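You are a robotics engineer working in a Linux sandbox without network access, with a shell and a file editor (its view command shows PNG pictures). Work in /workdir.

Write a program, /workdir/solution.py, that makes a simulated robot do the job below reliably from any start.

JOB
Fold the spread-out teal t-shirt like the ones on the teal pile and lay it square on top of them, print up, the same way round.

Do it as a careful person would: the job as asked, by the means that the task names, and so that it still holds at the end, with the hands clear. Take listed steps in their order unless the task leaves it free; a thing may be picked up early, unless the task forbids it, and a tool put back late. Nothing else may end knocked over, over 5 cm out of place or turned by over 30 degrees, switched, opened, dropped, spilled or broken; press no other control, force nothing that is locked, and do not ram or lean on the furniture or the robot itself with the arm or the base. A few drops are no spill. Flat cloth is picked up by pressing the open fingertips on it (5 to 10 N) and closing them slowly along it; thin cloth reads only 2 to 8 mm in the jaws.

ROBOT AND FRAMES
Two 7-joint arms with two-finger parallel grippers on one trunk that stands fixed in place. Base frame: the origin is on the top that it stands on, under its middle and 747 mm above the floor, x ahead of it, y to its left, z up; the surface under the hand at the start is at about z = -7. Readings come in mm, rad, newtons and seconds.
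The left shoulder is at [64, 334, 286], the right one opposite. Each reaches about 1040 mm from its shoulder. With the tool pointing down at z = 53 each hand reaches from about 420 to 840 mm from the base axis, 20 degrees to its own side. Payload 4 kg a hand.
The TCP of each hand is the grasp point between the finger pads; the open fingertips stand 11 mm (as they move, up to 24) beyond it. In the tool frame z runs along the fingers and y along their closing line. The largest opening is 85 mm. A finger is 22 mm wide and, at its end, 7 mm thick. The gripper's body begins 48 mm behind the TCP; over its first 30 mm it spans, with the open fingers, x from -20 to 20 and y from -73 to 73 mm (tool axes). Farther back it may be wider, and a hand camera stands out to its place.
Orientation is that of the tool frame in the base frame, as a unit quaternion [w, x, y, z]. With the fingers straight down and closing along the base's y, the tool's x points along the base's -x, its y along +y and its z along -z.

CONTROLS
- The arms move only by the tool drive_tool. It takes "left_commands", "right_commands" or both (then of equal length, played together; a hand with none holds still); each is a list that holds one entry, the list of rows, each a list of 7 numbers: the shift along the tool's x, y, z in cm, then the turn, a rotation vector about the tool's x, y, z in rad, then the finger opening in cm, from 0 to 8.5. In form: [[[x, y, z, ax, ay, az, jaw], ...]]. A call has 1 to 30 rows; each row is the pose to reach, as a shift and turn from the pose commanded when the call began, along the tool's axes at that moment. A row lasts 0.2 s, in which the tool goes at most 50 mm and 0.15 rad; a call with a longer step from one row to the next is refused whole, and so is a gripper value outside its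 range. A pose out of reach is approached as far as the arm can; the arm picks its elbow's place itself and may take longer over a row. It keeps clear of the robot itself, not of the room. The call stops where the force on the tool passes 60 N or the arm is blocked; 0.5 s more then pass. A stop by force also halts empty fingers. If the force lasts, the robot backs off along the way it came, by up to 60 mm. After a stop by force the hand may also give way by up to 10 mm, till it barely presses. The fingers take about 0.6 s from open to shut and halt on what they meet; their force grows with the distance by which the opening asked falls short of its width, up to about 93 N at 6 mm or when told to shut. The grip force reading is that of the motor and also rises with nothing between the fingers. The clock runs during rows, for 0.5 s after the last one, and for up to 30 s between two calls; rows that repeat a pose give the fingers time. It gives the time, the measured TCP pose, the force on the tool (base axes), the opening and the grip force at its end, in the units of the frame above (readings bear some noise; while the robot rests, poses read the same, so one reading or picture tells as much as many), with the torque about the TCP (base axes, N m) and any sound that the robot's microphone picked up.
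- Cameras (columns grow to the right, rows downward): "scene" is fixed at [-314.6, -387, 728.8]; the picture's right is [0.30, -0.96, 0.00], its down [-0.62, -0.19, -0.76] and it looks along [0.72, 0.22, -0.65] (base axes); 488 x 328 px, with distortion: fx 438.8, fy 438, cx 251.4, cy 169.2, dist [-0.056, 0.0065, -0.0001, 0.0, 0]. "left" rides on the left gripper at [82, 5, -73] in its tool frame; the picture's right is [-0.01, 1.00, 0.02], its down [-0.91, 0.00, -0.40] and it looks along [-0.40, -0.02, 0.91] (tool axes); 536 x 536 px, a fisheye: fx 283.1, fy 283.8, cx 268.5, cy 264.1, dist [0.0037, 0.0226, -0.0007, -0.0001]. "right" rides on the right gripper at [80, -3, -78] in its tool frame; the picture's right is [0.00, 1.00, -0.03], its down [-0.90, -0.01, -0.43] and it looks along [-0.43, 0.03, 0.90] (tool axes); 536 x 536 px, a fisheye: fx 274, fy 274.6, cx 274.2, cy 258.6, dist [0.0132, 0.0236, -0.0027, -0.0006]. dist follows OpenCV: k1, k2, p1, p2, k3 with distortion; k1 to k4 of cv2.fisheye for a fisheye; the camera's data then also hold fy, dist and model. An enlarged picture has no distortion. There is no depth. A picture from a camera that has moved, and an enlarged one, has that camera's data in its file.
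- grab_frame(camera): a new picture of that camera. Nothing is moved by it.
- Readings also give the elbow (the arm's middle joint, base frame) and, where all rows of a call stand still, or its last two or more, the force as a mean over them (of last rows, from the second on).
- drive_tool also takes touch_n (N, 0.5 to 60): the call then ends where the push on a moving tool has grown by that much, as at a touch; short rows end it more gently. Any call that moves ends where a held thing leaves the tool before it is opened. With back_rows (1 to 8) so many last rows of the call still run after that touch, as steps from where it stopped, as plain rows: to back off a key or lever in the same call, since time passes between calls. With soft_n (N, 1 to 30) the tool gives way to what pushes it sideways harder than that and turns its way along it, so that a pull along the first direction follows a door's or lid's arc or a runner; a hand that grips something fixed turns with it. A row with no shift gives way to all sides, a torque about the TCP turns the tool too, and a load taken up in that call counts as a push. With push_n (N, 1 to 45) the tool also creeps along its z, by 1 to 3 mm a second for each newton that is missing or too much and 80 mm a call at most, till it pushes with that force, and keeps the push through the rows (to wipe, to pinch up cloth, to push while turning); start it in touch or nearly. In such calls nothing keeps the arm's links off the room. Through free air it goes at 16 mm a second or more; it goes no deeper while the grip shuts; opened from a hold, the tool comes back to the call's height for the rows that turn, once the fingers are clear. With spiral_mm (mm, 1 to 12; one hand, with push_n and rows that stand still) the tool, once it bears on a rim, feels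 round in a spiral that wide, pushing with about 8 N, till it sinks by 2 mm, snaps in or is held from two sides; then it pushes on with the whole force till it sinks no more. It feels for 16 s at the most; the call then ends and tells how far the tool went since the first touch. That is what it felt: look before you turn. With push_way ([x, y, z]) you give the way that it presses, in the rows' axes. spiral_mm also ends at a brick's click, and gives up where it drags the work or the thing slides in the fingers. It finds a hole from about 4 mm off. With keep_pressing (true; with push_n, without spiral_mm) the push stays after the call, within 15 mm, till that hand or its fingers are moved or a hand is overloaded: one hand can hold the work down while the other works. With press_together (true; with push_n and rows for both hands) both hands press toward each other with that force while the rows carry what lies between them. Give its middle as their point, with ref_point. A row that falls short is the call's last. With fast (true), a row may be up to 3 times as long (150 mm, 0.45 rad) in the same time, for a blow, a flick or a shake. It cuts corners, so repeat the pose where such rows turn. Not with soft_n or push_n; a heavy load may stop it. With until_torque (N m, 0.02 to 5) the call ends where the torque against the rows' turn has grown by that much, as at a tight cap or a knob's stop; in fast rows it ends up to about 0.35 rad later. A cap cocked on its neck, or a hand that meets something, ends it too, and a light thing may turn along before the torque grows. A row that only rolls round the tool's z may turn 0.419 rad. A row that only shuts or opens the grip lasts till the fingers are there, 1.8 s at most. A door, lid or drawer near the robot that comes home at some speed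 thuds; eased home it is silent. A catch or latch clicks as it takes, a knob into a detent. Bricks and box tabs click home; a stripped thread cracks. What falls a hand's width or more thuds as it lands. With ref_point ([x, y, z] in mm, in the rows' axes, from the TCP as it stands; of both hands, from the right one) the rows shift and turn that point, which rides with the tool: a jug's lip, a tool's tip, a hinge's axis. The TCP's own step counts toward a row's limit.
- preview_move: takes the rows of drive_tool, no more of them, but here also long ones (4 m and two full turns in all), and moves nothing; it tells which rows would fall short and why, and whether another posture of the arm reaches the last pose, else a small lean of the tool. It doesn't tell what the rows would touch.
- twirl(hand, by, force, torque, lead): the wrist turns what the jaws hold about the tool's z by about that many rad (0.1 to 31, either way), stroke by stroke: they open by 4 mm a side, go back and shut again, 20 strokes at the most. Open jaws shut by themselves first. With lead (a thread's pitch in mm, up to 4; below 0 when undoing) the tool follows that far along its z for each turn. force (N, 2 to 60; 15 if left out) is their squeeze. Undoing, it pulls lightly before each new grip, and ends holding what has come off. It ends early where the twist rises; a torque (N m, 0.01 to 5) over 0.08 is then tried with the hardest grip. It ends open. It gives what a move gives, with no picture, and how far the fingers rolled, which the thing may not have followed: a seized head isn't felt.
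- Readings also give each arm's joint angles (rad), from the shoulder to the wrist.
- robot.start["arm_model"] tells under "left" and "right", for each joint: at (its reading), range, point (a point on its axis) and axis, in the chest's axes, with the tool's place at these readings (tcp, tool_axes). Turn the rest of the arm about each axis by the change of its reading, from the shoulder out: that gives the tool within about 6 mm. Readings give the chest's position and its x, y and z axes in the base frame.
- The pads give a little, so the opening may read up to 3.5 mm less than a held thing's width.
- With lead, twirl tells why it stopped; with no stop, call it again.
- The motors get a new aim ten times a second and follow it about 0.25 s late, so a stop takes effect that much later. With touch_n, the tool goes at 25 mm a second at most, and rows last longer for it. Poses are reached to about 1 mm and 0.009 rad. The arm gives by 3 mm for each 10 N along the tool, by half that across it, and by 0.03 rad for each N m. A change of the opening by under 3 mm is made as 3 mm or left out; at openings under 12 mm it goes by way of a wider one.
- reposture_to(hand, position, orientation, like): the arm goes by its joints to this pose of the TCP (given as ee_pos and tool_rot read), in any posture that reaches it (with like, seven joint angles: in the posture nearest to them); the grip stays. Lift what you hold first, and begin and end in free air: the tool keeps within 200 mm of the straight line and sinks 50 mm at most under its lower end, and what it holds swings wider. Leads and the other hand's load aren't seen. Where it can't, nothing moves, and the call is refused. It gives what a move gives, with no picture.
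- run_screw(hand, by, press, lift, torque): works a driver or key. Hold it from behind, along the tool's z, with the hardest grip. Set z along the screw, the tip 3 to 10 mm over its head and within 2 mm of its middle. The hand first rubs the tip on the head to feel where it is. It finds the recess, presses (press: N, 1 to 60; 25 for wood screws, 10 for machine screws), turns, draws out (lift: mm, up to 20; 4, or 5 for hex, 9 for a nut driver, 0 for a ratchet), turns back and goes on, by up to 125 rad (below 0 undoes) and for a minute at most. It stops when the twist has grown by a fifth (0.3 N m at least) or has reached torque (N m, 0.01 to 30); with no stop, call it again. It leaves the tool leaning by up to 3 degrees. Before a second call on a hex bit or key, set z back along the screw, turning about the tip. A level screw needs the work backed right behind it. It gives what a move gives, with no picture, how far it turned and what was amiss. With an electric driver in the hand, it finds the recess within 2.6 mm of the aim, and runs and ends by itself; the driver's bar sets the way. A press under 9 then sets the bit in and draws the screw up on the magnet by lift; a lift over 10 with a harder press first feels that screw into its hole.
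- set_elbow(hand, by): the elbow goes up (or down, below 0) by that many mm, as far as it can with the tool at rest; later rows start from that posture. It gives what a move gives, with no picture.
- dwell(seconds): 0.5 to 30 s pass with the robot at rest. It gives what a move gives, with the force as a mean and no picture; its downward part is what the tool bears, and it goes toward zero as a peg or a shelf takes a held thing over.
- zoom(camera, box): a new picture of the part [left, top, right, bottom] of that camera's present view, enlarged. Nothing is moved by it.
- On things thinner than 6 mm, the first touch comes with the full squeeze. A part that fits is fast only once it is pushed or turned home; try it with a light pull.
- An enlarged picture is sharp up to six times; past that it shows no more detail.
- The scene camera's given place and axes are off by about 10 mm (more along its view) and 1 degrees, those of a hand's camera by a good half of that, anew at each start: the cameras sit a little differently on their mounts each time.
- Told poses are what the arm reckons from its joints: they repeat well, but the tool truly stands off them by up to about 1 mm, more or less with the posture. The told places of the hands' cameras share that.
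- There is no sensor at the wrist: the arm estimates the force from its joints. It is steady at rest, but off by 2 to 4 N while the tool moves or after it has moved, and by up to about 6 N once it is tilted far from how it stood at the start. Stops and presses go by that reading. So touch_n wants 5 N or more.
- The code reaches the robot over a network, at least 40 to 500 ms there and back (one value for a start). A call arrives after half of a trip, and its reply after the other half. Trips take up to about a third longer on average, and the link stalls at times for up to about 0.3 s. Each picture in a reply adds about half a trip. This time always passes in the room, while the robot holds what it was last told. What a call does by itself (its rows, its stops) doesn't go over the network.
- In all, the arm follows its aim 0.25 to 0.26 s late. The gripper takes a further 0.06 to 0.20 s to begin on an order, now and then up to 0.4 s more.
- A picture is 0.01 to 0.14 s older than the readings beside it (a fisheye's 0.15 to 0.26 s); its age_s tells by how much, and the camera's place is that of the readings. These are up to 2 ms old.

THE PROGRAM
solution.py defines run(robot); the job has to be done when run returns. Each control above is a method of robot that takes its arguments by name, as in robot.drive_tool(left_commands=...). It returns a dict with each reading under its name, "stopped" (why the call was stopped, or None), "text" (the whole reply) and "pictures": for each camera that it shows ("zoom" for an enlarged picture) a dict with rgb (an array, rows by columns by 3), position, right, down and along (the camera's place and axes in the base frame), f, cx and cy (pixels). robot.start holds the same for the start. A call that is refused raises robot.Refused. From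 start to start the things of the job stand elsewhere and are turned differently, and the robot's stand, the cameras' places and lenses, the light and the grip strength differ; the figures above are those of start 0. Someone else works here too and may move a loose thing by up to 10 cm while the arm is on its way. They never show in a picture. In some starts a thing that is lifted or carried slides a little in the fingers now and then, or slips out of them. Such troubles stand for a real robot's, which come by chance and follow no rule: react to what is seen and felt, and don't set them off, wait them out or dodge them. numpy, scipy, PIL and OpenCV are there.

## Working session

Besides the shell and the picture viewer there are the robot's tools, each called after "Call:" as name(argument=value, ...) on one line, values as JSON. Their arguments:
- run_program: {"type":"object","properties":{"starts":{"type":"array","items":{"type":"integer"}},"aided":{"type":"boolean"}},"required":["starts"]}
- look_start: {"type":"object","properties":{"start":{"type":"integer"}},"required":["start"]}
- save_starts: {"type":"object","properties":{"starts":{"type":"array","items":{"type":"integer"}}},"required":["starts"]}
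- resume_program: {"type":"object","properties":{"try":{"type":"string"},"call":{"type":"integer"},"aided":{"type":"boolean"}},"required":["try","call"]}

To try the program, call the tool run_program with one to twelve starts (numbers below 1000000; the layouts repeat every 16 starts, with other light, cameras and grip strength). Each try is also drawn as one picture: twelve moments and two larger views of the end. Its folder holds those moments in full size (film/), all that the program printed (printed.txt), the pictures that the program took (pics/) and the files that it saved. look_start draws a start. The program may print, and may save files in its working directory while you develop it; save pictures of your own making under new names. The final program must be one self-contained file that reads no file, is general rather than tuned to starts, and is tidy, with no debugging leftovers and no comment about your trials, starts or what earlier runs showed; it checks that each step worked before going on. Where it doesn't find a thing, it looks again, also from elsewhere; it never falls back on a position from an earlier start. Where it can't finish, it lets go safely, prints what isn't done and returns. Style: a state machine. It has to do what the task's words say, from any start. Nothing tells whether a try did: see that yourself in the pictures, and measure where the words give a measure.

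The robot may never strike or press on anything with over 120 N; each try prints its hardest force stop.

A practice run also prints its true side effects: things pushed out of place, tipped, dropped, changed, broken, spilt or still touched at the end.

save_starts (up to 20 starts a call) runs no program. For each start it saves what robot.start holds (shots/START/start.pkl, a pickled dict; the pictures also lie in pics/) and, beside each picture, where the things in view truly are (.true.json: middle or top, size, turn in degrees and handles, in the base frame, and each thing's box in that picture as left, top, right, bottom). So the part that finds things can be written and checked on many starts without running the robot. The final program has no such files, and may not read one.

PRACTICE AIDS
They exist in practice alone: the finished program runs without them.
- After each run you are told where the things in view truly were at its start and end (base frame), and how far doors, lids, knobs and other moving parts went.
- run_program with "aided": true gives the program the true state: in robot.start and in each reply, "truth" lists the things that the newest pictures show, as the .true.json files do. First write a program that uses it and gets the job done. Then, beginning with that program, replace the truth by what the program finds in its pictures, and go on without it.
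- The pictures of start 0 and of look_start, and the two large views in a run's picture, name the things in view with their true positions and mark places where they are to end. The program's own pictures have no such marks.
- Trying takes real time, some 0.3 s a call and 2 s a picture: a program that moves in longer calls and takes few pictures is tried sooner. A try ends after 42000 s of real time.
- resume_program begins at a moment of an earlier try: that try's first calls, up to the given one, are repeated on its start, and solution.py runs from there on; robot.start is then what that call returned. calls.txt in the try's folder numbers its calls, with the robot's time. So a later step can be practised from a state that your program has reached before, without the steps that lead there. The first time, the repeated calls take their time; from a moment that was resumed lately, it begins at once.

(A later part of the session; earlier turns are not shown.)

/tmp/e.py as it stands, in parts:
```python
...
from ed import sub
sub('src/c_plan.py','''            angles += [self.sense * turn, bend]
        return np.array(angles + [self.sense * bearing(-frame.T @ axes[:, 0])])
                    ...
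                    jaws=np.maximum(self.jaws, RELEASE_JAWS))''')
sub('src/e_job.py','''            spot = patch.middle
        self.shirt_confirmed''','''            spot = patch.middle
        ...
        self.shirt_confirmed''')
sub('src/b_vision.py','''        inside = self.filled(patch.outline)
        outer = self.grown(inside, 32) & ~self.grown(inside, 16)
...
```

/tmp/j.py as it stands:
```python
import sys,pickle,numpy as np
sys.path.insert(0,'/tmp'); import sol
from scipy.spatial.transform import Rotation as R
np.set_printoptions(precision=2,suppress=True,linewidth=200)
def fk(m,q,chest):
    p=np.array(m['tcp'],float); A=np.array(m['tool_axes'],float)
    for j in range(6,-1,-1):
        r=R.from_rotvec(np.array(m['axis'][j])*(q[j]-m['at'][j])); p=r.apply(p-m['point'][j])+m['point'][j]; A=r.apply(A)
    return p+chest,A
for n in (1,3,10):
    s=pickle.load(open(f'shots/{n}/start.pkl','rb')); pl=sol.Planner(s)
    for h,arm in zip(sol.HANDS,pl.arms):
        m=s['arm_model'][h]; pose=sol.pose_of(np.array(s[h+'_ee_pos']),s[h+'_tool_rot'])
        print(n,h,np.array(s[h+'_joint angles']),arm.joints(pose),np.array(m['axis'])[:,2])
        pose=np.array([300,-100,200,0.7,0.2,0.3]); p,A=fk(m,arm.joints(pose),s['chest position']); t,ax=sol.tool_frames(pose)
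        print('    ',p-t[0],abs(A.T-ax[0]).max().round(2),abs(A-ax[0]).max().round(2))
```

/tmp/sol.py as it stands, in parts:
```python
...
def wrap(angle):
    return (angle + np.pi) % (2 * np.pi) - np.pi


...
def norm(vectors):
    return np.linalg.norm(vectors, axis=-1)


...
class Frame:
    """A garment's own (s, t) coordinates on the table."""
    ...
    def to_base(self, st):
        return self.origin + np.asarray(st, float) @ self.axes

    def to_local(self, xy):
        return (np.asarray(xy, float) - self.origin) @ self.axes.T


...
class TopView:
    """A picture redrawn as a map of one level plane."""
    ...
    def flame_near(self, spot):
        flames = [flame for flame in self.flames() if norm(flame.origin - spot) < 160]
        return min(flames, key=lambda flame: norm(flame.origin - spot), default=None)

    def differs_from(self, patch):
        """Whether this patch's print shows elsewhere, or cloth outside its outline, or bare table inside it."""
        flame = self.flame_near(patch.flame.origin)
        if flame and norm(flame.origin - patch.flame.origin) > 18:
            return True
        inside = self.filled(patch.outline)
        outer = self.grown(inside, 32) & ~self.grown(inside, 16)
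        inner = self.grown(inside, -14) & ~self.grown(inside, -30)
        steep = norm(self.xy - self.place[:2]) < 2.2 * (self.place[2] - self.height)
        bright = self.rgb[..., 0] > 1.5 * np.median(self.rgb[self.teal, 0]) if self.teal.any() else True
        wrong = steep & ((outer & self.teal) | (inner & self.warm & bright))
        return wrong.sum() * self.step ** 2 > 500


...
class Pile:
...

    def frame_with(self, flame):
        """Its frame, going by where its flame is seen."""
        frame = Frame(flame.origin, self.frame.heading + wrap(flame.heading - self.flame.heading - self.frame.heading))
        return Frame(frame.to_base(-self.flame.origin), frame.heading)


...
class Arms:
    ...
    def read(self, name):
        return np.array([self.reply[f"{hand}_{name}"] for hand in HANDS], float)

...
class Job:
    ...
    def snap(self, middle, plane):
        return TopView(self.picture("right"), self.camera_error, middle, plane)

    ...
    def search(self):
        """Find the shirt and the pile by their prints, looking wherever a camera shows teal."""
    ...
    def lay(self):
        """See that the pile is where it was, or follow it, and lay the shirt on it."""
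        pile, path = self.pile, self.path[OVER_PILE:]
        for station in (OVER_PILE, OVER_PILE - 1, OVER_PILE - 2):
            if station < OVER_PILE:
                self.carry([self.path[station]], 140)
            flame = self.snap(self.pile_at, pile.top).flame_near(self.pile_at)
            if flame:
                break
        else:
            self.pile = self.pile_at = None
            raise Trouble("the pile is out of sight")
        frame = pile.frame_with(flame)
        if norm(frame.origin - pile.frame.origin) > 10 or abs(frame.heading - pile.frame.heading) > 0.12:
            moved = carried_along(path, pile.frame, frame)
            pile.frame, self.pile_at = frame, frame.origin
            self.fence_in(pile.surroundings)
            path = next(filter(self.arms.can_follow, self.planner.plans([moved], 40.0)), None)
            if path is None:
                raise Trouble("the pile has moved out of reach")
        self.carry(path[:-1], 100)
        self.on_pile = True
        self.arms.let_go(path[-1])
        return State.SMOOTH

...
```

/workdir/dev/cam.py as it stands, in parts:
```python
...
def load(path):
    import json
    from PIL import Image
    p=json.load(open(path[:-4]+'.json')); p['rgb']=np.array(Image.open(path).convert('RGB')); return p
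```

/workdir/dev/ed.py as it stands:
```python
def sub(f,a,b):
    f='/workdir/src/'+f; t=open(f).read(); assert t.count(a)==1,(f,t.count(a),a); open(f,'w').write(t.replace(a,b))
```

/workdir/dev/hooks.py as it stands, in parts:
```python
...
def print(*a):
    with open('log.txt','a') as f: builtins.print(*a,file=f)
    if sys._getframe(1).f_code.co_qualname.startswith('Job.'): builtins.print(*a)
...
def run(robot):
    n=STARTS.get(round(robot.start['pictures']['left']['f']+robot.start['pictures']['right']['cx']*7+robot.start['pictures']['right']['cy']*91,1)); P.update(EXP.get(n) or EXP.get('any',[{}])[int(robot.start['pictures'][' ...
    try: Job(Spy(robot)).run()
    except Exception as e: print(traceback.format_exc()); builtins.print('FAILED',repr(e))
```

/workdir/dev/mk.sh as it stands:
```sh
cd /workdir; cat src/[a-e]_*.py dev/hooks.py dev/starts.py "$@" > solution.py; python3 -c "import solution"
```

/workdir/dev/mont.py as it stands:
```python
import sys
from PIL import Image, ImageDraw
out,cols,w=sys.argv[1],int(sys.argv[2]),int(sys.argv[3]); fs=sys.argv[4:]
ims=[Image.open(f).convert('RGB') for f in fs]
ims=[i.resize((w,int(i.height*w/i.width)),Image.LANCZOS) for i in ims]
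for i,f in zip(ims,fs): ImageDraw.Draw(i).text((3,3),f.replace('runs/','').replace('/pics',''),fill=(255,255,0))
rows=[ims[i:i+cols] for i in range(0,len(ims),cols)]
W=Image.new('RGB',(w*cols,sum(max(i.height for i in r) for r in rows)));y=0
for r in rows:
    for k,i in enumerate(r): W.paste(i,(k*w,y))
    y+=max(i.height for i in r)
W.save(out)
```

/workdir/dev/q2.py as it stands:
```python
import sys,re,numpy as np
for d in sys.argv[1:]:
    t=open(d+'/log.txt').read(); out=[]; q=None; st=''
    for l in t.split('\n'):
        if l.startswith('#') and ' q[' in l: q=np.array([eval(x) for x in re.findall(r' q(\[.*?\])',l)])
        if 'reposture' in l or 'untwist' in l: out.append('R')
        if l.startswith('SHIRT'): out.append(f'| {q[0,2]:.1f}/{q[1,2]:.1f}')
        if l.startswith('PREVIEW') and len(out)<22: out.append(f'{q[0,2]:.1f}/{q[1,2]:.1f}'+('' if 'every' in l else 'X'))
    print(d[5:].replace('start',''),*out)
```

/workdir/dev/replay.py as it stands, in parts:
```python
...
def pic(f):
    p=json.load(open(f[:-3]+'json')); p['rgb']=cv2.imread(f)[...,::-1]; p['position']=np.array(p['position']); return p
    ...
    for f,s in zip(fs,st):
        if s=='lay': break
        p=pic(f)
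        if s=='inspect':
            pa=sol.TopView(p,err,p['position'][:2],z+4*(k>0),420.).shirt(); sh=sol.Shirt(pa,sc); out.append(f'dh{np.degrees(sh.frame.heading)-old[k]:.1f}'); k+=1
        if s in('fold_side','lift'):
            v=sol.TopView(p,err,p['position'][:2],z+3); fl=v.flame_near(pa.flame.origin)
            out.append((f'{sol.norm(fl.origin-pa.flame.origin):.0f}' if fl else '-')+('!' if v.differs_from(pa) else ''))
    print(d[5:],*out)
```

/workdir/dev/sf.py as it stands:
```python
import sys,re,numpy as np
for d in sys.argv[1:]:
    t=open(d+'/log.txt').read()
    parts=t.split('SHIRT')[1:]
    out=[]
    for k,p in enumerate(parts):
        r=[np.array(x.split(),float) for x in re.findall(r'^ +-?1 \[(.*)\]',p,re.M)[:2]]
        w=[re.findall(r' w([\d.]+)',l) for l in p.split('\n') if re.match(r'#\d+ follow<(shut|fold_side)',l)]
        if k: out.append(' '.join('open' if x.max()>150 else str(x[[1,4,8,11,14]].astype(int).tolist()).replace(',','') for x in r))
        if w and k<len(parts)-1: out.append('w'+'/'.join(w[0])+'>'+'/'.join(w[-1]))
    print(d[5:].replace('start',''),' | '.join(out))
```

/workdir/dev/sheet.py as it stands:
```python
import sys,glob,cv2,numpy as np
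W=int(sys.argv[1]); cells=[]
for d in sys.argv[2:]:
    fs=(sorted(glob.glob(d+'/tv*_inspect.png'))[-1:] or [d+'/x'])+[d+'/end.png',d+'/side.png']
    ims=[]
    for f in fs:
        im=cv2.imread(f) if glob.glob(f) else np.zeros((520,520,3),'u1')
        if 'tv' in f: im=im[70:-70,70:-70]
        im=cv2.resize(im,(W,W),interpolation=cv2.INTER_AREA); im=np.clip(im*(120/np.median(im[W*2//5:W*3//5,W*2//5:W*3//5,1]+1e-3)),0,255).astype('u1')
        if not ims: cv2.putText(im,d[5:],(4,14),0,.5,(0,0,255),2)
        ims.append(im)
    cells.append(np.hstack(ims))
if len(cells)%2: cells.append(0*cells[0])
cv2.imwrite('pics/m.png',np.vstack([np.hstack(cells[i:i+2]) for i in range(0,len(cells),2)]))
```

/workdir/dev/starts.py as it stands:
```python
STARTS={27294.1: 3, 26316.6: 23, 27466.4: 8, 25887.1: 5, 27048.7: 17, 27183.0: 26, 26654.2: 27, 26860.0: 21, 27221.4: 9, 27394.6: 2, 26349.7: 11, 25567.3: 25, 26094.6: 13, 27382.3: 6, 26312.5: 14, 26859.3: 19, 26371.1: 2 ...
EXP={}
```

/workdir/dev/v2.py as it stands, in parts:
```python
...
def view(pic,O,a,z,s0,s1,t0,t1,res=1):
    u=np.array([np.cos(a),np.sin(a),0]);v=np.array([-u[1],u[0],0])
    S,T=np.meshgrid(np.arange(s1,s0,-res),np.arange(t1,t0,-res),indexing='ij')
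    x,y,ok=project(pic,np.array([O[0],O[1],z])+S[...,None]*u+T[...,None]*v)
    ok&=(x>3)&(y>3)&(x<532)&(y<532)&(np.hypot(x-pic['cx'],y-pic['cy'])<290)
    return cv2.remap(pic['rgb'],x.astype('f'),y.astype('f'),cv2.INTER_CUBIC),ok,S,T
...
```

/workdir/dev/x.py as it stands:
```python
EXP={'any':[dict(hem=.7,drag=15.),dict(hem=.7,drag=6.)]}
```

View /workdir/pics/m.png

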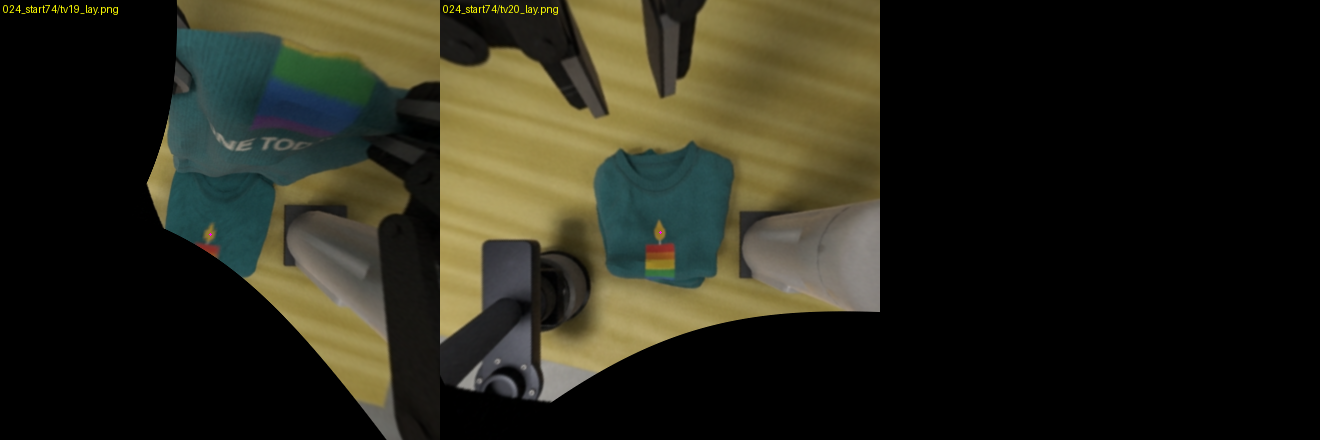

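```bash
cd /workdir && sed -i "s#sub('src/#sub('#" /tmp/e.py && cat >> /tmp/e.py <<'E'
sub('e_job.py','''            flame = self.snap(self.pile_at, pile.top).flame_near(self.pile_at)
            if flame:''','''            view = self.snap(self.pile_at, pile.top)
            flame = view.flame_near(self.pile_at)
            if flame:''')
sub('e_job.py','''        frame = pile.frame_with(flame)
        if norm(frame.origin - pile.frame.origin) > 10 or abs(frame.heading - pile.frame.heading) > 0.12:
            moved''','''        if norm(pile.frame.to_local(flame.origin) - pile.flame.origin) > 12:
            frame = pile.frame_with(flame, view.shows_candle(flame))
            moved''')
sub('b_vision.py','''    def frame_with(self, flame):
        """Its frame, going by where its flame is seen."""
        frame = Frame(flame.origin, self.frame.heading + wrap(flame.heading - self.flame.heading - self.frame.heading))
''','''    def frame_with(self, flame, with_turn):
        """Its frame, going by where its flame is seen."""
        turn = wrap(flame.heading - self.flame.heading - self.frame.heading) if with_turn else 0.0
        frame = Frame(flame.origin, self.frame.heading + turn)
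''')
sub('b_vision.py','''    def differs_from(self''','''    def shows_candle(self, flame):
        """Whether enough of a flame's candle is in the picture to tell its heading."""
        return self.seen[norm(self.xy - flame.to_base([-25, 0])) < 28].all()

    def differs_from(self''')
E
python3 /tmp/e.py; cat src/[a-e]_*.py > /tmp/sol.py; python3 /tmp/j.py | head -4; sed -i "s/; out.append(f'dh{np.degrees(sh.frame.heading)-old\[k\]:.1f}')//" dev/replay.py; python3 - <<'E'
s=open('/workdir/dev/replay.py').read()
s=s.replace("        if s=='lay': break\n        p=pic(f)\n","""        p=pic(f)
        if s=='lay':
            m=re.search(r'^PILE \\[(.*?)\\] (\\S+) .*?array\\(\\[(.*?)\\]\\).* (\\S+)$',t,re.M); fr=sol.Frame(np.array(m[1].split(),float),np.radians(float(m[2]))); f0=np.array(eval(m[3]))
            v=sol.TopView(p,err,fr.origin,float(m[4])); fl=v.flame_near(fr.origin)
            out.append(f'pile {fr.to_local(fl.origin)-f0} {np.degrees(fl.heading-fr.heading):.0f} {v.shows_candle(fl)}' if fl else 'nopile'); break
""")
open('/workdir/dev/replay.py','w').write(s)
E
python3 dev/replay.py runs/024_* runs/022_* 2>&1 | tail -30
```

```text
1 left [ 0.71  0.84  0.03  0.59 -0.02  1.71  2.45] [ 0.7   0.84  0.    0.59 -0.    1.71  2.44] [-1.    0.    0.67  0.02  0.14 -0.   -1.  ]
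     [-1.13 -0.72  0.1 ] 0.0 0.65
1 right [-0.29  0.46  0.44  1.42 -0.2   1.3  -2.4 ] [-0.57  0.45 -0.    1.41  0.    1.29 -2.58] [ 1.    0.   -0.9  -0.19  0.26 -0.    1.  ]
     [-1.22  0.62  0.12] 0.0 0.65
024_start64 - - -! - pile [-0.1 -1.8] 1 True
024_start65 - - - pile [-2.   3.4] 1 True
024_start66 - - - - pile [-1.1 -2.9] 1 True
024_start67 - -
024_start68 1 - - pile [-1.6  1. ] 1 True
024_start69 - - - pile [-1.9  7.5] 1 True
024_start70 - - - pile [-0.9  1.7] 1 True
024_start71 2 4 - pile [-0.5 -0.5] 1 True
024_start72 - - - pile [-1.6  3.2] 1 True
024_start73 - - - pile [-1.2  1.9] 1 True
024_start74 - - 13 pile [3.3 2.4] 15 False
024_start75 - - - pile [ 0.8 -1.6] 0 True
022_start24 - - - pile [-1.4  3. ] 1 True
022_start39 - 4 - pile [ 0.7 -2.5] 1 True
022_start48 - - - pile [ 0.3 -2.6] 1 True
022_start49 - - - pile [-2.5  2.3] 1 True
022_start50 - - - pile [1.  1.5] -0 True
022_start51 - - - pile [-0.1 -0.3] -0 True
022_start52 - - - pile [ 0.6 -3.8] 1 True
022_start53 - - - pile [-1.6  3.5] 1 True
022_start54 - - - pile [-1.2 -0.4] 0 True
022_start57 - - - pile [-1.   6.6] 1 True
022_start58 - - 8 pile [-2.7  2.3] 10 False
022_start59 - - - pile [0.7 1. ] -2 True
```

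```bash
cd /workdir && sed -i 's/^BULGE = 16.0/BULGE = 20.0/' src/a_head.py && cat > dev/mkstarts.py <<'E'
import glob,json
S={}
for d in glob.glob('runs/*_start*')+glob.glob('shots/*'):
    try: l,r=(json.load(open(f'{d}/pics/000_{h}.json')) for h in('left','right'))
    except Exception: continue
    n=d.split('start')[-1].split('/')[-1]
    if n.isdigit(): S[round(l['f']+r['cx']*7+r['cy']*91,1)]=int(n)
open('dev/starts.py','w').write(f'STARTS={S}\n'); print(len(S))
E
python3 dev/mkstarts.py
sed -i "s/^    try: Job(Spy(robot)).run()/    globals().update({k:np.array(v,float) if isinstance(v,list) else v for k,v in P.items() if k.isupper()})\n&/" dev/hooks.py
echo "EXP={'any':[dict(hem=1.,drag=8.,FIRST_FOLD_INSETS=[17,12],SECOND_FOLD_INSETS=[21,12])]}" > dev/x.py; sh dev/mk.sh dev/x.py
```

```text
70
```

Call:
run_program(starts=[24,42,66,67,71,74,36,39,54,58,59,75], aided=true)

```text
start 24: the program ran to its end; ended at 196 s after 84 calls; force stops 0; side effects: none; picture: runs/025_start24/film.png
truly, at the start (base frame, mm): teal t-shirt middle [273.0, -147.0, 2.0], its own corners (two of the hem, then the upper outer ends) [[51.0, -101.0, 2.0], [164.0, -345.0, 4.0], [440.0, -300.0, 3.0], [265.0, 80.0, 3.0]], the middle of its top edge [419.0, -80.0, 1.0], 100% lying open; folded teal t-shirt middle [276.0, -506.0, 30.0], turned -75.0 degrees; folded teal t-shirt middle [275.0, -515.0, 10.0], turned -78.0 degrees; spray bottle middle [531.0, -727.0, 135.0], turned -129.0 degrees
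truly, at the end (base frame, mm): teal t-shirt middle [269.0, -507.0, 54.0], its own corners (two of the hem, then the upper outer ends) [[340.0, -481.0, 47.0], [348.0, -508.0, 50.0], [280.0, -467.0, 57.0], [322.0, -539.0, 53.0]], the middle of its top edge [352.0, -476.0, 44.0], 26% lying open; folded teal t-shirt middle [276.0, -506.0, 30.0], turned -75.0 degrees; folded teal t-shirt middle [275.0, -515.0, 10.0], turned -78.0 degrees; large beaker middle [198.0, -820.0, 48.0], turned 117.0 degrees
The shirt lies folded on the pile.

start 42: the program ran to its end; ended at 241 s after 90 calls; force stops 0; side effects: none; picture: runs/025_start42/film.png
truly, at the start (base frame, mm): teal t-shirt middle [294.0, 199.0, -3.0], its own corners (two of the hem, then the upper outer ends) [[156.0, 378.0, -3.0], [83.0, 119.0, -1.0], [322.0, -26.0, -2.0], [435.0, 376.0, -2.0]], the middle of its top edge [449.0, 155.0, -3.0], 100% lying open; folded teal t-shirt middle [100.0, -168.0, 25.0], turned -102.0 degrees; folded teal t-shirt middle [95.0, -176.0, 5.0], turned -105.0 degrees
truly, at the end (base frame, mm): teal t-shirt middle [96.0, -171.0, 48.0], its own corners (two of the hem, then the upper outer ends) [[180.0, -159.0, 43.0], [161.0, -206.0, 51.0], [155.0, -154.0, 47.0], [120.0, -212.0, 49.0]], the middle of its top edge [182.0, -179.0, 43.0], 27% lying open; folded teal t-shirt middle [100.0, -168.0, 25.0], turned -102.0 degrees; folded teal t-shirt middle [95.0, -176.0, 5.0], turned -105.0 degrees
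The shirt lies folded on the pile.

start 66: the program ran to its end; ended at 204 s after 89 calls; force stops 0; side effects: none; picture: runs/025_start66/film.png
truly, at the start (base frame, mm): teal t-shirt middle [253.0, -138.0, 2.0], its own corners (two of the hem, then the upper outer ends) [[100.0, 29.0, 2.0], [48.0, -235.0, 4.0], [298.0, -360.0, 2.0], [379.0, 50.0, 2.0]], the middle of its top edge [411.0, -170.0, 1.0], 100% lying open; folded teal t-shirt middle [204.0, -535.0, 30.0], turned -84.0 degrees; folded teal t-shirt middle [202.0, -545.0, 9.0], turned -86.0 degrees
truly, at the end (base frame, mm): teal t-shirt middle [195.0, -538.0, 53.0], its own corners (two of the hem, then the upper outer ends) [[267.0, -512.0, 51.0], [274.0, -576.0, 50.0], [222.0, -495.0, 63.0], [251.0, -540.0, 47.0]], the middle of its top edge [284.0, -522.0, 47.0], 29% lying open; folded teal t-shirt middle [204.0, -535.0, 30.0], turned -84.0 degrees; folded teal t-shirt middle [202.0, -545.0, 9.0], turned -86.0 degrees
The shirt lies folded on the pile.

start 67: the program ran to its end; ended at 208 s after 89 calls; force stops 0; side effects: none; picture: runs/025_start67/film.png
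truly, at the start (base frame, mm): teal t-shirt middle [274.0, -64.0, -4.0], its own corners (two of the hem, then the upper outer ends) [[68.0, 30.0, -5.0], [125.0, -233.0, -2.0], [404.0, -249.0, -4.0], [316.0, 159.0, -4.0]], the middle of its top edge [431.0, -30.0, -5.0], 100% lying open; folded teal t-shirt middle [264.0, -435.0, 23.0], turned -79.0 degrees; folded teal t-shirt middle [263.0, -445.0, 3.0], turned -81.0 degrees; kitchen roll middle [569.0, -601.0, 108.0], turned -107.0 degrees
truly, at the end (base frame, mm): teal t-shirt middle [260.0, -439.0, 48.0], its own corners (two of the hem, then the upper outer ends) [[328.0, -410.0, 38.0], [329.0, -432.0, 41.0], [275.0, -397.0, 49.0], [297.0, -500.0, 37.0]], the middle of its top edge [348.0, -418.0, 35.0], 24% lying open; folded teal t-shirt middle [264.0, -435.0, 23.0], turned -79.0 degrees; folded teal t-shirt middle [263.0, -445.0, 3.0], turned -81.0 degrees; kitchen roll middle [569.0, -601.0, 108.0], turned -107.0 degrees
The shirt lies folded on the pile.

start 71: the program ran to its end; ended at 235 s after 111 calls; force stops 0; side effects: none; picture: runs/025_start71/film.png
truly, at the start (base frame, mm): teal t-shirt middle [282.0, -148.0, -3.0], its own corners (two of the hem, then the upper outer ends) [[122.0, 12.0, -3.0], [82.0, -255.0, -1.0], [338.0, -368.0, -2.0], [399.0, 46.0, -2.0]], the middle of its top edge [441.0, -172.0, -3.0], 100% lying open; folded teal t-shirt middle [203.0, -534.0, 25.0], turned -84.0 degrees; folded teal t-shirt middle [201.0, -543.0, 5.0], turned -87.0 degrees; large beaker middle [148.0, -831.0, 44.0], turned 11.0 degrees
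truly, at the end (base frame, mm): teal t-shirt middle [194.0, -536.0, 50.0], its own corners (two of the hem, then the upper outer ends) [[248.0, -498.0, 41.0], [270.0, -542.0, 42.0], [224.0, -488.0, 59.0], [238.0, -539.0, 45.0]], the middle of its top edge [281.0, -525.0, 37.0], 28% lying open; folded teal t-shirt middle [203.0, -534.0, 25.0], turned -84.0 degrees; folded teal t-shirt middle [201.0, -543.0, 5.0], turned -87.0 degrees; large beaker middle [148.0, -831.0, 44.0], turned 11.0 degrees
LIFT: only the top layer was caught
The shirt lies folded on the pile.

start 74: the program ran to its end; ended at 238 s after 103 calls; force stops 0; side effects: none; picture: runs/025_start74/film.png
truly, at the start (base frame, mm): teal t-shirt middle [294.0, 199.0, -3.0], its own corners (two of the hem, then the upper outer ends) [[156.0, 378.0, -3.0], [83.0, 119.0, -1.0], [322.0, -26.0, -2.0], [435.0, 376.0, -2.0]], the middle of its top edge [449.0, 155.0, -3.0], 100% lying open; folded teal t-shirt middle [100.0, -168.0, 25.0], turned -102.0 degrees; folded teal t-shirt middle [95.0, -176.0, 5.0], turned -105.0 degrees
truly, at the end (base frame, mm): teal t-shirt middle [96.0, -172.0, 49.0], its own corners (two of the hem, then the upper outer ends) [[177.0, -168.0, 46.0], [166.0, -203.0, 44.0], [145.0, -140.0, 48.0], [118.0, -200.0, 51.0]], the middle of its top edge [178.0, -191.0, 44.0], 26% lying open; folded teal t-shirt middle [100.0, -168.0, 25.0], turned -102.0 degrees; folded teal t-shirt middle [95.0, -176.0, 5.0], turned -105.0 degrees
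INSPECT: there is no clear way for the arms
The shirt lies folded on the pile.

start 36: the program ran to its end; ended at 246 s after 93 calls; force stops 0; side effects: none; picture: runs/025_start36/film.png
truly, at the start (base frame, mm): teal t-shirt middle [238.0, -142.0, 1.0], its own corners (two of the hem, then the upper outer ends) [[123.0, 52.0, 0.0], [18.0, -196.0, 3.0], [238.0, -369.0, 1.0], [400.0, 17.0, 1.0]], the middle of its top edge [387.0, -205.0, 0.0], 100% lying open; large beaker middle [371.0, -687.0, 47.0], turned 26.0 degrees
truly, at the end (base frame, mm): teal t-shirt middle [101.0, -516.0, 52.0], its own corners (two of the hem, then the upper outer ends) [[164.0, -501.0, 45.0], [155.0, -553.0, 51.0], [148.0, -494.0, 60.0], [155.0, -532.0, 43.0]], the middle of its top edge [192.0, -527.0, 40.0], 30% lying open; folded teal t-shirt middle [110.0, -519.0, 28.0], turned -99.0 degrees; folded teal t-shirt middle [106.0, -527.0, 8.0], turned -101.0 degrees; large beaker middle [371.0, -687.0, 47.0], turned 26.0 degrees
The shirt lies folded on the pile.

start 39: the program ran to its end; ended at 205 s after 85 calls; force stops 0; side effects: none; picture: runs/025_start39/film.png
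truly, at the start (base frame, mm): teal t-shirt middle [282.0, -148.0, -3.0], its own corners (two of the hem, then the upper outer ends) [[122.0, 12.0, -3.0], [82.0, -255.0, -1.0], [338.0, -368.0, -2.0], [399.0, 46.0, -2.0]], the middle of its top edge [441.0, -172.0, -3.0], 100% lying open; folded teal t-shirt middle [203.0, -534.0, 25.0], turned -84.0 degrees; folded teal t-shirt middle [201.0, -543.0, 5.0], turned -87.0 degrees
truly, at the end (base frame, mm): teal t-shirt middle [197.0, -534.0, 50.0], its own corners (two of the hem, then the upper outer ends) [[269.0, -497.0, 42.0], [260.0, -549.0, 46.0], [227.0, -503.0, 49.0], [224.0, -516.0, 52.0]], the middle of its top edge [286.0, -524.0, 37.0], 26% lying open; folded teal t-shirt middle [203.0, -534.0, 25.0], turned -84.0 degrees; folded teal t-shirt middle [201.0, -543.0, 5.0], turned -87.0 degrees; large beaker middle [148.0, -831.0, 44.0], turned 11.0 degrees
The shirt lies folded on the pile.

start 54: the program ran to its end; ended at 215 s after 88 calls; force stops 0; side effects: none; picture: runs/025_start54/film.png
truly, at the start (base frame, mm): teal t-shirt middle [274.0, -159.0, 0.0], its own corners (two of the hem, then the upper outer ends) [[60.0, -85.0, 0.0], [141.0, -342.0, 2.0], [421.0, -331.0, 1.0], [295.0, 67.0, 1.0]], the middle of its top edge [428.0, -110.0, 0.0], 100% lying open; spray bottle middle [591.0, -521.0, 133.0], turned -153.0 degrees; folded teal t-shirt middle [225.0, -512.0, 28.0], turned -83.0 degrees; folded teal t-shirt middle [223.0, -522.0, 8.0], turned -86.0 degrees; large beaker middle [518.0, -667.0, 47.0], turned 110.0 degrees
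truly, at the end (base frame, mm): teal t-shirt middle [210.0, -512.0, 55.0], its own corners (two of the hem, then the upper outer ends) [[277.0, -498.0, 46.0], [264.0, -522.0, 54.0], [228.0, -498.0, 58.0], [232.0, -548.0, 60.0]], the middle of its top edge [304.0, -495.0, 40.0], 26% lying open; folded teal t-shirt middle [225.0, -512.0, 28.0], turned -83.0 degrees; folded teal t-shirt middle [223.0, -522.0, 8.0], turned -86.0 degrees; spray bottle middle [591.0, -521.0, 133.0], turned -153.0 degrees
The shirt lies folded on the pile.

start 58: the program ran to its end; ended at 229 s after 97 calls; force stops 0; side effects: none; picture: runs/025_start58/film.png
truly, at the start (base frame, mm): teal t-shirt middle [294.0, 199.0, -3.0], its own corners (two of the hem, then the upper outer ends) [[155.0, 378.0, -3.0], [83.0, 119.0, -1.0], [322.0, -26.0, -2.0], [435.0, 376.0, -2.0]], the middle of its top edge [449.0, 155.0, -3.0], 100% lying open; folded teal t-shirt middle [100.0, -168.0, 25.0], turned -102.0 degrees; folded teal t-shirt middle [95.0, -176.0, 5.0], turned -105.0 degrees
truly, at the end (base frame, mm): teal t-shirt middle [98.0, -174.0, 49.0], its own corners (two of the hem, then the upper outer ends) [[155.0, -160.0, 53.0], [168.0, -220.0, 41.0], [133.0, -153.0, 45.0], [143.0, -219.0, 61.0]], the middle of its top edge [173.0, -204.0, 43.0], 26% lying open; folded teal t-shirt middle [100.0, -168.0, 25.0], turned -102.0 degrees; folded teal t-shirt middle [95.0, -176.0, 5.0], turned -105.0 degrees
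The shirt lies folded on the pile.

start 59: the program ran to its end; ended at 257 s after 98 calls; force stops 0; side effects: none; picture: runs/025_start59/film.png
truly, at the start (base frame, mm): teal t-shirt middle [279.0, -6.0, 2.0], its own corners (two of the hem, then the upper outer ends) [[79.0, 100.0, 2.0], [120.0, -166.0, 4.0], [398.0, -199.0, 3.0], [334.0, 214.0, 3.0]], the middle of its top edge [439.0, 19.0, 2.0], 100% lying open; folded teal t-shirt middle [266.0, -409.0, 30.0], turned -75.0 degrees; folded teal t-shirt middle [266.0, -418.0, 10.0], turned -77.0 degrees; spray bottle middle [567.0, -590.0, 135.0], turned 94.0 degrees
truly, at the end (base frame, mm): teal t-shirt middle [270.0, -409.0, 53.0], its own corners (two of the hem, then the upper outer ends) [[335.0, -364.0, 45.0], [356.0, -422.0, 45.0], [308.0, -355.0, 60.0], [321.0, -419.0, 50.0]], the middle of its top edge [348.0, -386.0, 42.0], 25% lying open; folded teal t-shirt middle [266.0, -409.0, 30.0], turned -75.0 degrees; folded teal t-shirt middle [266.0, -418.0, 10.0], turned -77.0 degrees; spray bottle middle [567.0, -590.0, 135.0], turned 94.0 degrees
LIFT: only the top layer was caught
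The shirt lies folded on the pile.

start 75: the program ran to its end; ended at 186 s after 87 calls; force stops 0; side effects: none; picture: runs/025_start75/film.png
truly, at the start (base frame, mm): teal t-shirt middle [279.0, -6.0, 2.0], its own corners (two of the hem, then the upper outer ends) [[79.0, 100.0, 2.0], [120.0, -166.0, 4.0], [398.0, -199.0, 3.0], [334.0, 214.0, 3.0]], the middle of its top edge [439.0, 19.0, 2.0], 100% lying open; spray bottle middle [567.0, -590.0, 135.0], turned 94.0 degrees; folded teal t-shirt middle [266.0, -409.0, 30.0], turned -75.0 degrees; folded teal t-shirt middle [266.0, -418.0, 10.0], turned -77.0 degrees
truly, at the end (base frame, mm): teal t-shirt middle [267.0, -411.0, 54.0], its own corners (two of the hem, then the upper outer ends) [[326.0, -358.0, 46.0], [359.0, -426.0, 45.0], [293.0, -365.0, 63.0], [315.0, -409.0, 50.0]], the middle of its top edge [346.0, -393.0, 43.0], 26% lying open; folded teal t-shirt middle [266.0, -409.0, 30.0], turned -75.0 degrees; folded teal t-shirt middle [266.0, -418.0, 10.0], turned -77.0 degrees; spray bottle middle [567.0, -590.0, 135.0], turned 94.0 degrees
The shirt lies folded on the pile.
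```

```bash
cd /workdir && python3 dev/fl.py runs/025_*; python3 dev/st.py runs/025_* | grep flame; python3 dev/q2.py runs/025_start{67,74,66,36}; python3 dev/sheet.py 250 runs/025_*; grep -B8 -A8 "no clear way" runs/025_start74/log.txt | sed 's/ g[0-9.]* q/ q/g' | cut -c1-220
```

```text
025_24 | f1 r 67 67 69 c   7   9   7 ext  82 w6.0  | f2 r 63 66 67 c   3   8  20 ext  78 w7.2 
025_36 | f1 r 68 71 75 c  14  14  26 ext  94 w6.4  | f2 r 72 74 75 c  17  16  26 ext  80 w6.1 
025_39 | f1 r 64 62 62 c   6  27  29 ext  75 w3.6  | f2 r 64 64 68 c   2   2  20 ext  79 w6.1 
025_42 | f2 r 64 66 70 c   8  23  25 ext  87 w5.6  | f1 r 62 67 73 c  -1  16  24 ext  86 w7.6 
025_54 | f1 r 69 70 74 c  11   1   7 ext  80 w7.1  | f2 r 61 68 71 c   0   5  14 ext  77 w7.1 
025_58 | f2 r 71 70 68 c  13  20  19 ext  78 w6.8  | f1 r 57 65 72 c   5  22  36 ext  88 w5.9 
025_59 | f1 r 73 62 70 c  26  16  25 ext  83 w4.9  | f2 r 75 66 71 c  20  18  35 ext  81 w6.4 
025_66 | f1 r 68 72 75 c  14  19  16 ext  91 w4.4  | f2 r 72 77 75 c  22  26  48 ext  83 w6.3 
025_67 | f1 r 62 62 59 c   3   7  12 ext  75 w6.4  | f2 r 66 64 66 c   6   0   9 ext  68 w6.9 
025_71 | f1 r 83 70 76 c  44  19  31 ext  86 w4.8  | f2 r 69 72 70 c  20   9  14 ext  80 w7.2 
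025_74 | f2 r 64 65 69 c   4  11  16 ext  76 w6.1  | f1 r 66 69 73 c   5  18  20 ext  89 w6.5 
025_75 | f1 r 72 72 75 c  17  36  33 ext  84 w5.6  | f2 r 61 63 67 c   1  24  40 ext  87 w7.2 
      [-95 -78] [96 82] flame [-16 3] 3 dz 33 hem [68 8 7][69 -21 10] slv [14 37][36 -44] neck [81 9 4] mid [-7 1 14] top 35
      [-91 -80] [94 94] flame [-13 2] 2 dz 33 hem [51 26 7][50 -27 13] slv [34 31][46 -6] neck [82 5 2] mid [-9 2 14] top 41
      [-88 -79] [93 75] flame [-12 -3] 4 dz 35 hem [70 30 7][55 -21 11] slv [27 28][23 16] neck [84 1 2] mid [-6 1 15] top 39
      [-86 -86] [98 87] flame [-17 -2] 0 dz 26 hem [76 25 8][68 -24 16] slv [51 25][29 -39] neck [82 6 8] mid [-3 -4 13] top 35
      [-96 -77] [92 80] flame [-15 2] 4 dz 34 hem [53 8 8][37 -15 16] slv [5 14][3 -37] neck [80 7 2] mid [-15 2 17] top 48
      [-84 -88] [91 78] flame [-17 -11] -4 dz 29 hem [52 19 18][77 -37 6] slv [29 22][53 -41] neck [79 -20 8] mid [-1 -6 14] top 34
      [-82 -81] [96 83] flame [-11 -3] 3 dz 28 hem [78 26 5][84 -36 5] slv [55 41][51 -24] neck [85 1 2] mid [4 -1 13] top 32
      [-92 -83] [98 91] flame [-18 2] 1 dz 28 hem [65 16 11][65 -48 10] slv [22 38][46 -10] neck [81 5 7] mid [-9 -2 13] top 40
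      [-84 -68] [94 75] flame [-10 -1] -1 dz 39 hem [68 12 5][64 -9 8] slv [18 35][20 -70] neck [86 1 2] mid [-5 -3 15] top 35
      [-94 -80] [92 86] flame [-16 -3] 5 dz 28 hem [49 31 6][66 -15 7] slv [26 44][34 -9] neck [79 1 2] mid [-9 -1 15] top 34
      [-86 -89] [99 76] flame [-17 -5] -1 dz 29 hem [75 16 11][72 -21 9] slv [38 37][24 -28] neck [81 -6 9] mid [-3 -5 14] top 34
      [-88 -87] [94 84] flame [-14 -6] 0 dz 24 hem [71 34 6][85 -40 5] slv [37 36][47 -13] neck [81 -5 3] mid [0 -2 14] top 34
025_67 R | -0.3/-0.0 -0.1/-0.2 | -0.1/-0.1 -0.3/0.0 | -0.1/-0.2 -0.4/-0.0 -0.4/0.5
025_74 | 0.4/0.5 -0.0/0.4 | 0.4/0.7 0.1/0.4 | 0.2/0.4 -0.0/0.2X -0.0/0.2X -0.0/0.2 0.2/0.2
025_66 | -0.0/-0.1 -0.2/0.1 | -0.4/-0.0 -0.4/0.4 | -0.2/0.2 -0.3/0.4 -0.2/1.0
025_36 | -0.1/-0.6 0.0/-0.1 | -0.1/-0.0 -0.2/0.1 | -0.0/-0.1 0.0/-0.1X -0.0/-0.1X 0.0/-0.1X 0.0/-0.1 -0.0/0.6
#54 press<take_hold t116.6 r354 [406,164,22] Fz6.4 w24.3 q[0.5,0.6,0.1,2.1,-0.1,0.3,-0.0] | [146,232,22] Fz6.3 w26.8 q[1.5,0.9,0.4,1.4,-0.7,0.9,-1.1]
   TRUTH [[132.0, 309.0, 2.0], [105.0, 172.0, -1.0], [372.0, 155.0, -4.0], [412.0, 308.0, -1.0]] [424.0, 88.0, -3.0] 15.0 [279.0, 157.0, 0.0] 0.77
   TPILE [100.0, -168.0, 25.0] -102.0
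#56 follow<shut t119.3 r390 [406,164,22] Fz7.0 w2.5 q[0.5,0.6,0.1,2.1,-0.1,0.3,-0.0] | [146,232,23] Fz6.5 w2.5 q[1.5,0.9,0.4,1.4,-0.7,0.9,-1.1]
#57 follow<fold_side t121.6 r414 [368,36,161] Fz-0.5 w2.5 q[1.0,0.5,0.3,1.8,0.0,0.9,-0.5] | [106,105,160] Fz-0.2 w2.5 q[1.7,0.4,0.5,1.9,-0.5,0.9,-1.2]
#58 follow<fold_side t124.5 r449 [408,172,30] Fz-0.1 w2.5 q[0.4,0.6,0.0,2.2,-0.1,0.3,-0.0] | [151,246,28] Fz0.2 w2.5 q[1.4,1.2,0.4,0.9,-0.6,1.5,-1.4]
#59 follow<let_go t126.5 r464 [409,180,107] Fz0.5 w24.3 q[0.6,0.4,0.2,2.1,0.0,0.5,-0.2] | [152,254,106] Fz-0.9 w24.3 q[1.4,1.0,0.4,0.9,-0.6,1.5,-1.4]
== inspect after call 59
INSPECT: there is no clear way for the arms
== recover after call 59
#60 follow<let_go t128.8 r466 [399,177,197] Fz-0.6 w24.3 q[0.7,0.2,0.2,2.0,0.1,0.8,-0.2] | [182,266,190] Fz-1.8 w24.3 q[1.3,1.0,0.4,0.6,-0.6,1.8,-1.5]
== search after call 60
   TRUTH [[105.0, 200.0, -3.0], [105.0, 189.0, -3.0], [379.0, 177.0, -4.0], [351.0, 107.0, 0.0]] [428.0, 109.0, -3.0] 20.0 [277.0, 148.0, 4.0] 0.48
   TRUTH [[105.0, 200.0, -3.0], [105.0, 189.0, -3.0], [379.0, 177.0, -4.0], [351.0, 107.0, 0.0]] [428.0, 109.0, -3.0] 20.0 [277.0, 148.0, 4.0] 0.48
   TRUTH [[105.0, 200.0, -3.0], [105.0, 189.0, -3.0], [379.0, 177.0, -4.0], [351.0, 107.0, 0.0]] [428.0, 109.0, -3.0] 20.0 [277.0, 148.0, 4.0] 0.48
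#64 follow<travel t137.0 r474 [275,330,362] Fz1.0 w24.3 q[0.3,-0.2,0.2,1.9,0.1,1.5,-0.1] | [265,147,359] Fz0.3 w24.3 q[1.4,0.5,0.4,1.0,-0.2,1.6,-0.6]
   TRUTH [[105.0, 200.0, -3.0], [105.0, 189.0, -3.0], [379.0, 177.0, -4.0], [351.0, 107.0, 0.0]] [428.0, 109.0, -3.0] 20.0 [277.0, 148.0, 4.0] 0.48
```

View /workdir/pics/m.png

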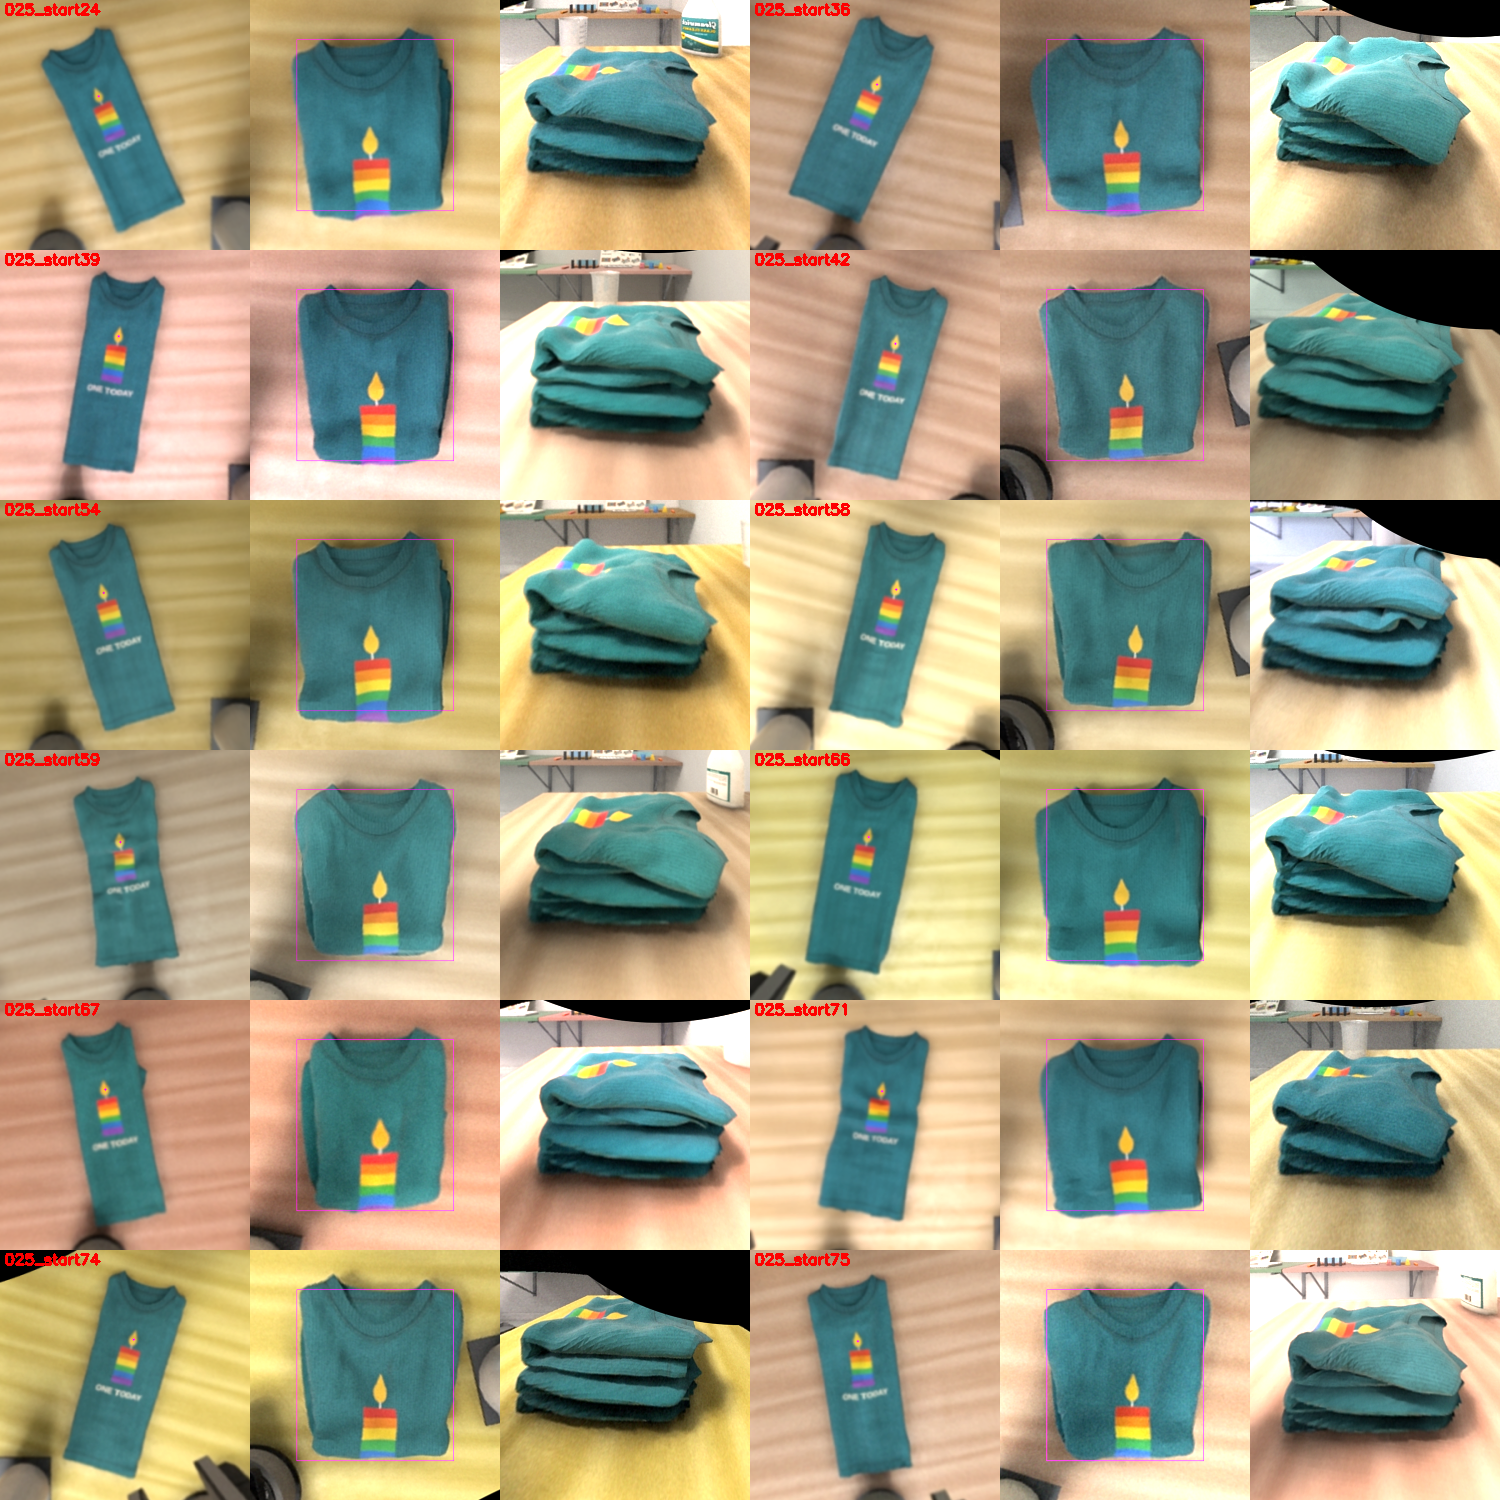

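```bash
cd /workdir && python3 dev/sf.py runs/025_*; python3 dev/mont.py pics/m.png 3 500 runs/025_start{54,36,66}/side.png runs/025_start{54,36,66}/end.png; for n in 54 36 66 39 24; do sed -n '/== lay/,$p' runs/025_start$n/log.txt | grep TRUTH | awk '{print $(NF-4)}' | tr '\n' ' '; echo; done
```

```text
025_24 w2.4/3.2>2.4/3.2 | [62 67 65 65 68] open | w2.4/2.4>2.4/2.4 | [67 66 67 66 69] [63 63 66 68 67]
025_36 w3.8/2.9>2.9/2.9 | [66 69 66 66 68] open | w2.9/2.9>2.9/2.9 | [68 71 71 72 75] [72 73 74 78 75]
025_39 w2.3/2.3>2.3/2.3 | [62 65 65 64 66] open | w2.3/2.3>2.3/2.1 | [64 63 62 62 62] [64 63 64 66 68]
025_42 w3.2/3.2>3.2/3.2 | open [63 65 68 70 75] | w3.6/4.3>3.6/4.1 | [64 67 66 68 70] [62 63 67 70 73]
025_54 w2.4/4.1>2.4/3.7 | [65 69 67 67 69] open | w2.4/2.7>2.4/2.7 | [69 71 70 71 74] [61 63 68 68 71]
025_58 w3.1/2.8>3.1/2.5 | open [69 70 70 69 68] | w3.1/2.8>3.1/2.8 | [71 72 70 69 68] [57 59 65 68 72]
025_59 w3.5/2.3>3.5/2.3 | [62 64 63 65 68] open | w4.1/2.9>4.1/2.9 | [72 72 69 69 72] [60 61 63 65 67] | w4.1/4.1>4.1/4.1 | [73 66 62 63 70] [75 72 66 67 71]
025_66 w2.7/3.6>2.7/3.1 | [66 70 69 70 72] open | w2.7/2.3>2.7/2.3 | [68 71 72 74 75] [72 74 77 77 75]
025_67 w3.9/2.8>3.9/2.8 | [63 61 61 61 63] open | w2.8/2.8>2.8/2.8 | [62 61 62 59 59] [66 64 64 71 66]
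025_71 w2.4/2.4>2.4/2.4 | [64 67 65 66 68] open | w4.0/3.2>4.0/2.8 | [74 74 74 73 75] [67 68 70 70 67] | w3.6/6.8>3.6/6.8 | [83 81 70 74 76] [69 69 72 70 70]
025_74 w2.5/3.6>2.5/3.6 | open [66 69 71 72 75] | w2.5/2.5>2.5/2.5 | [64 66 65 66 69] [66 65 69 70 73]
025_75 w3.2/3.5>3.2/3.2 | [63 64 63 64 69] open | w3.5/3.5>3.2/3.5 | [72 73 72 72 75] [61 60 63 65 67]
241.0 88.0 86.0 86.0 86.0 86.0 
239.0 80.0 79.0 79.0 79.0 79.0 
240.0 83.0 80.0 80.0 80.0 80.0 
236.0 75.0 74.0 74.0 74.0 74.0 
237.0 81.0 75.0 75.0 75.0 75.0 
```

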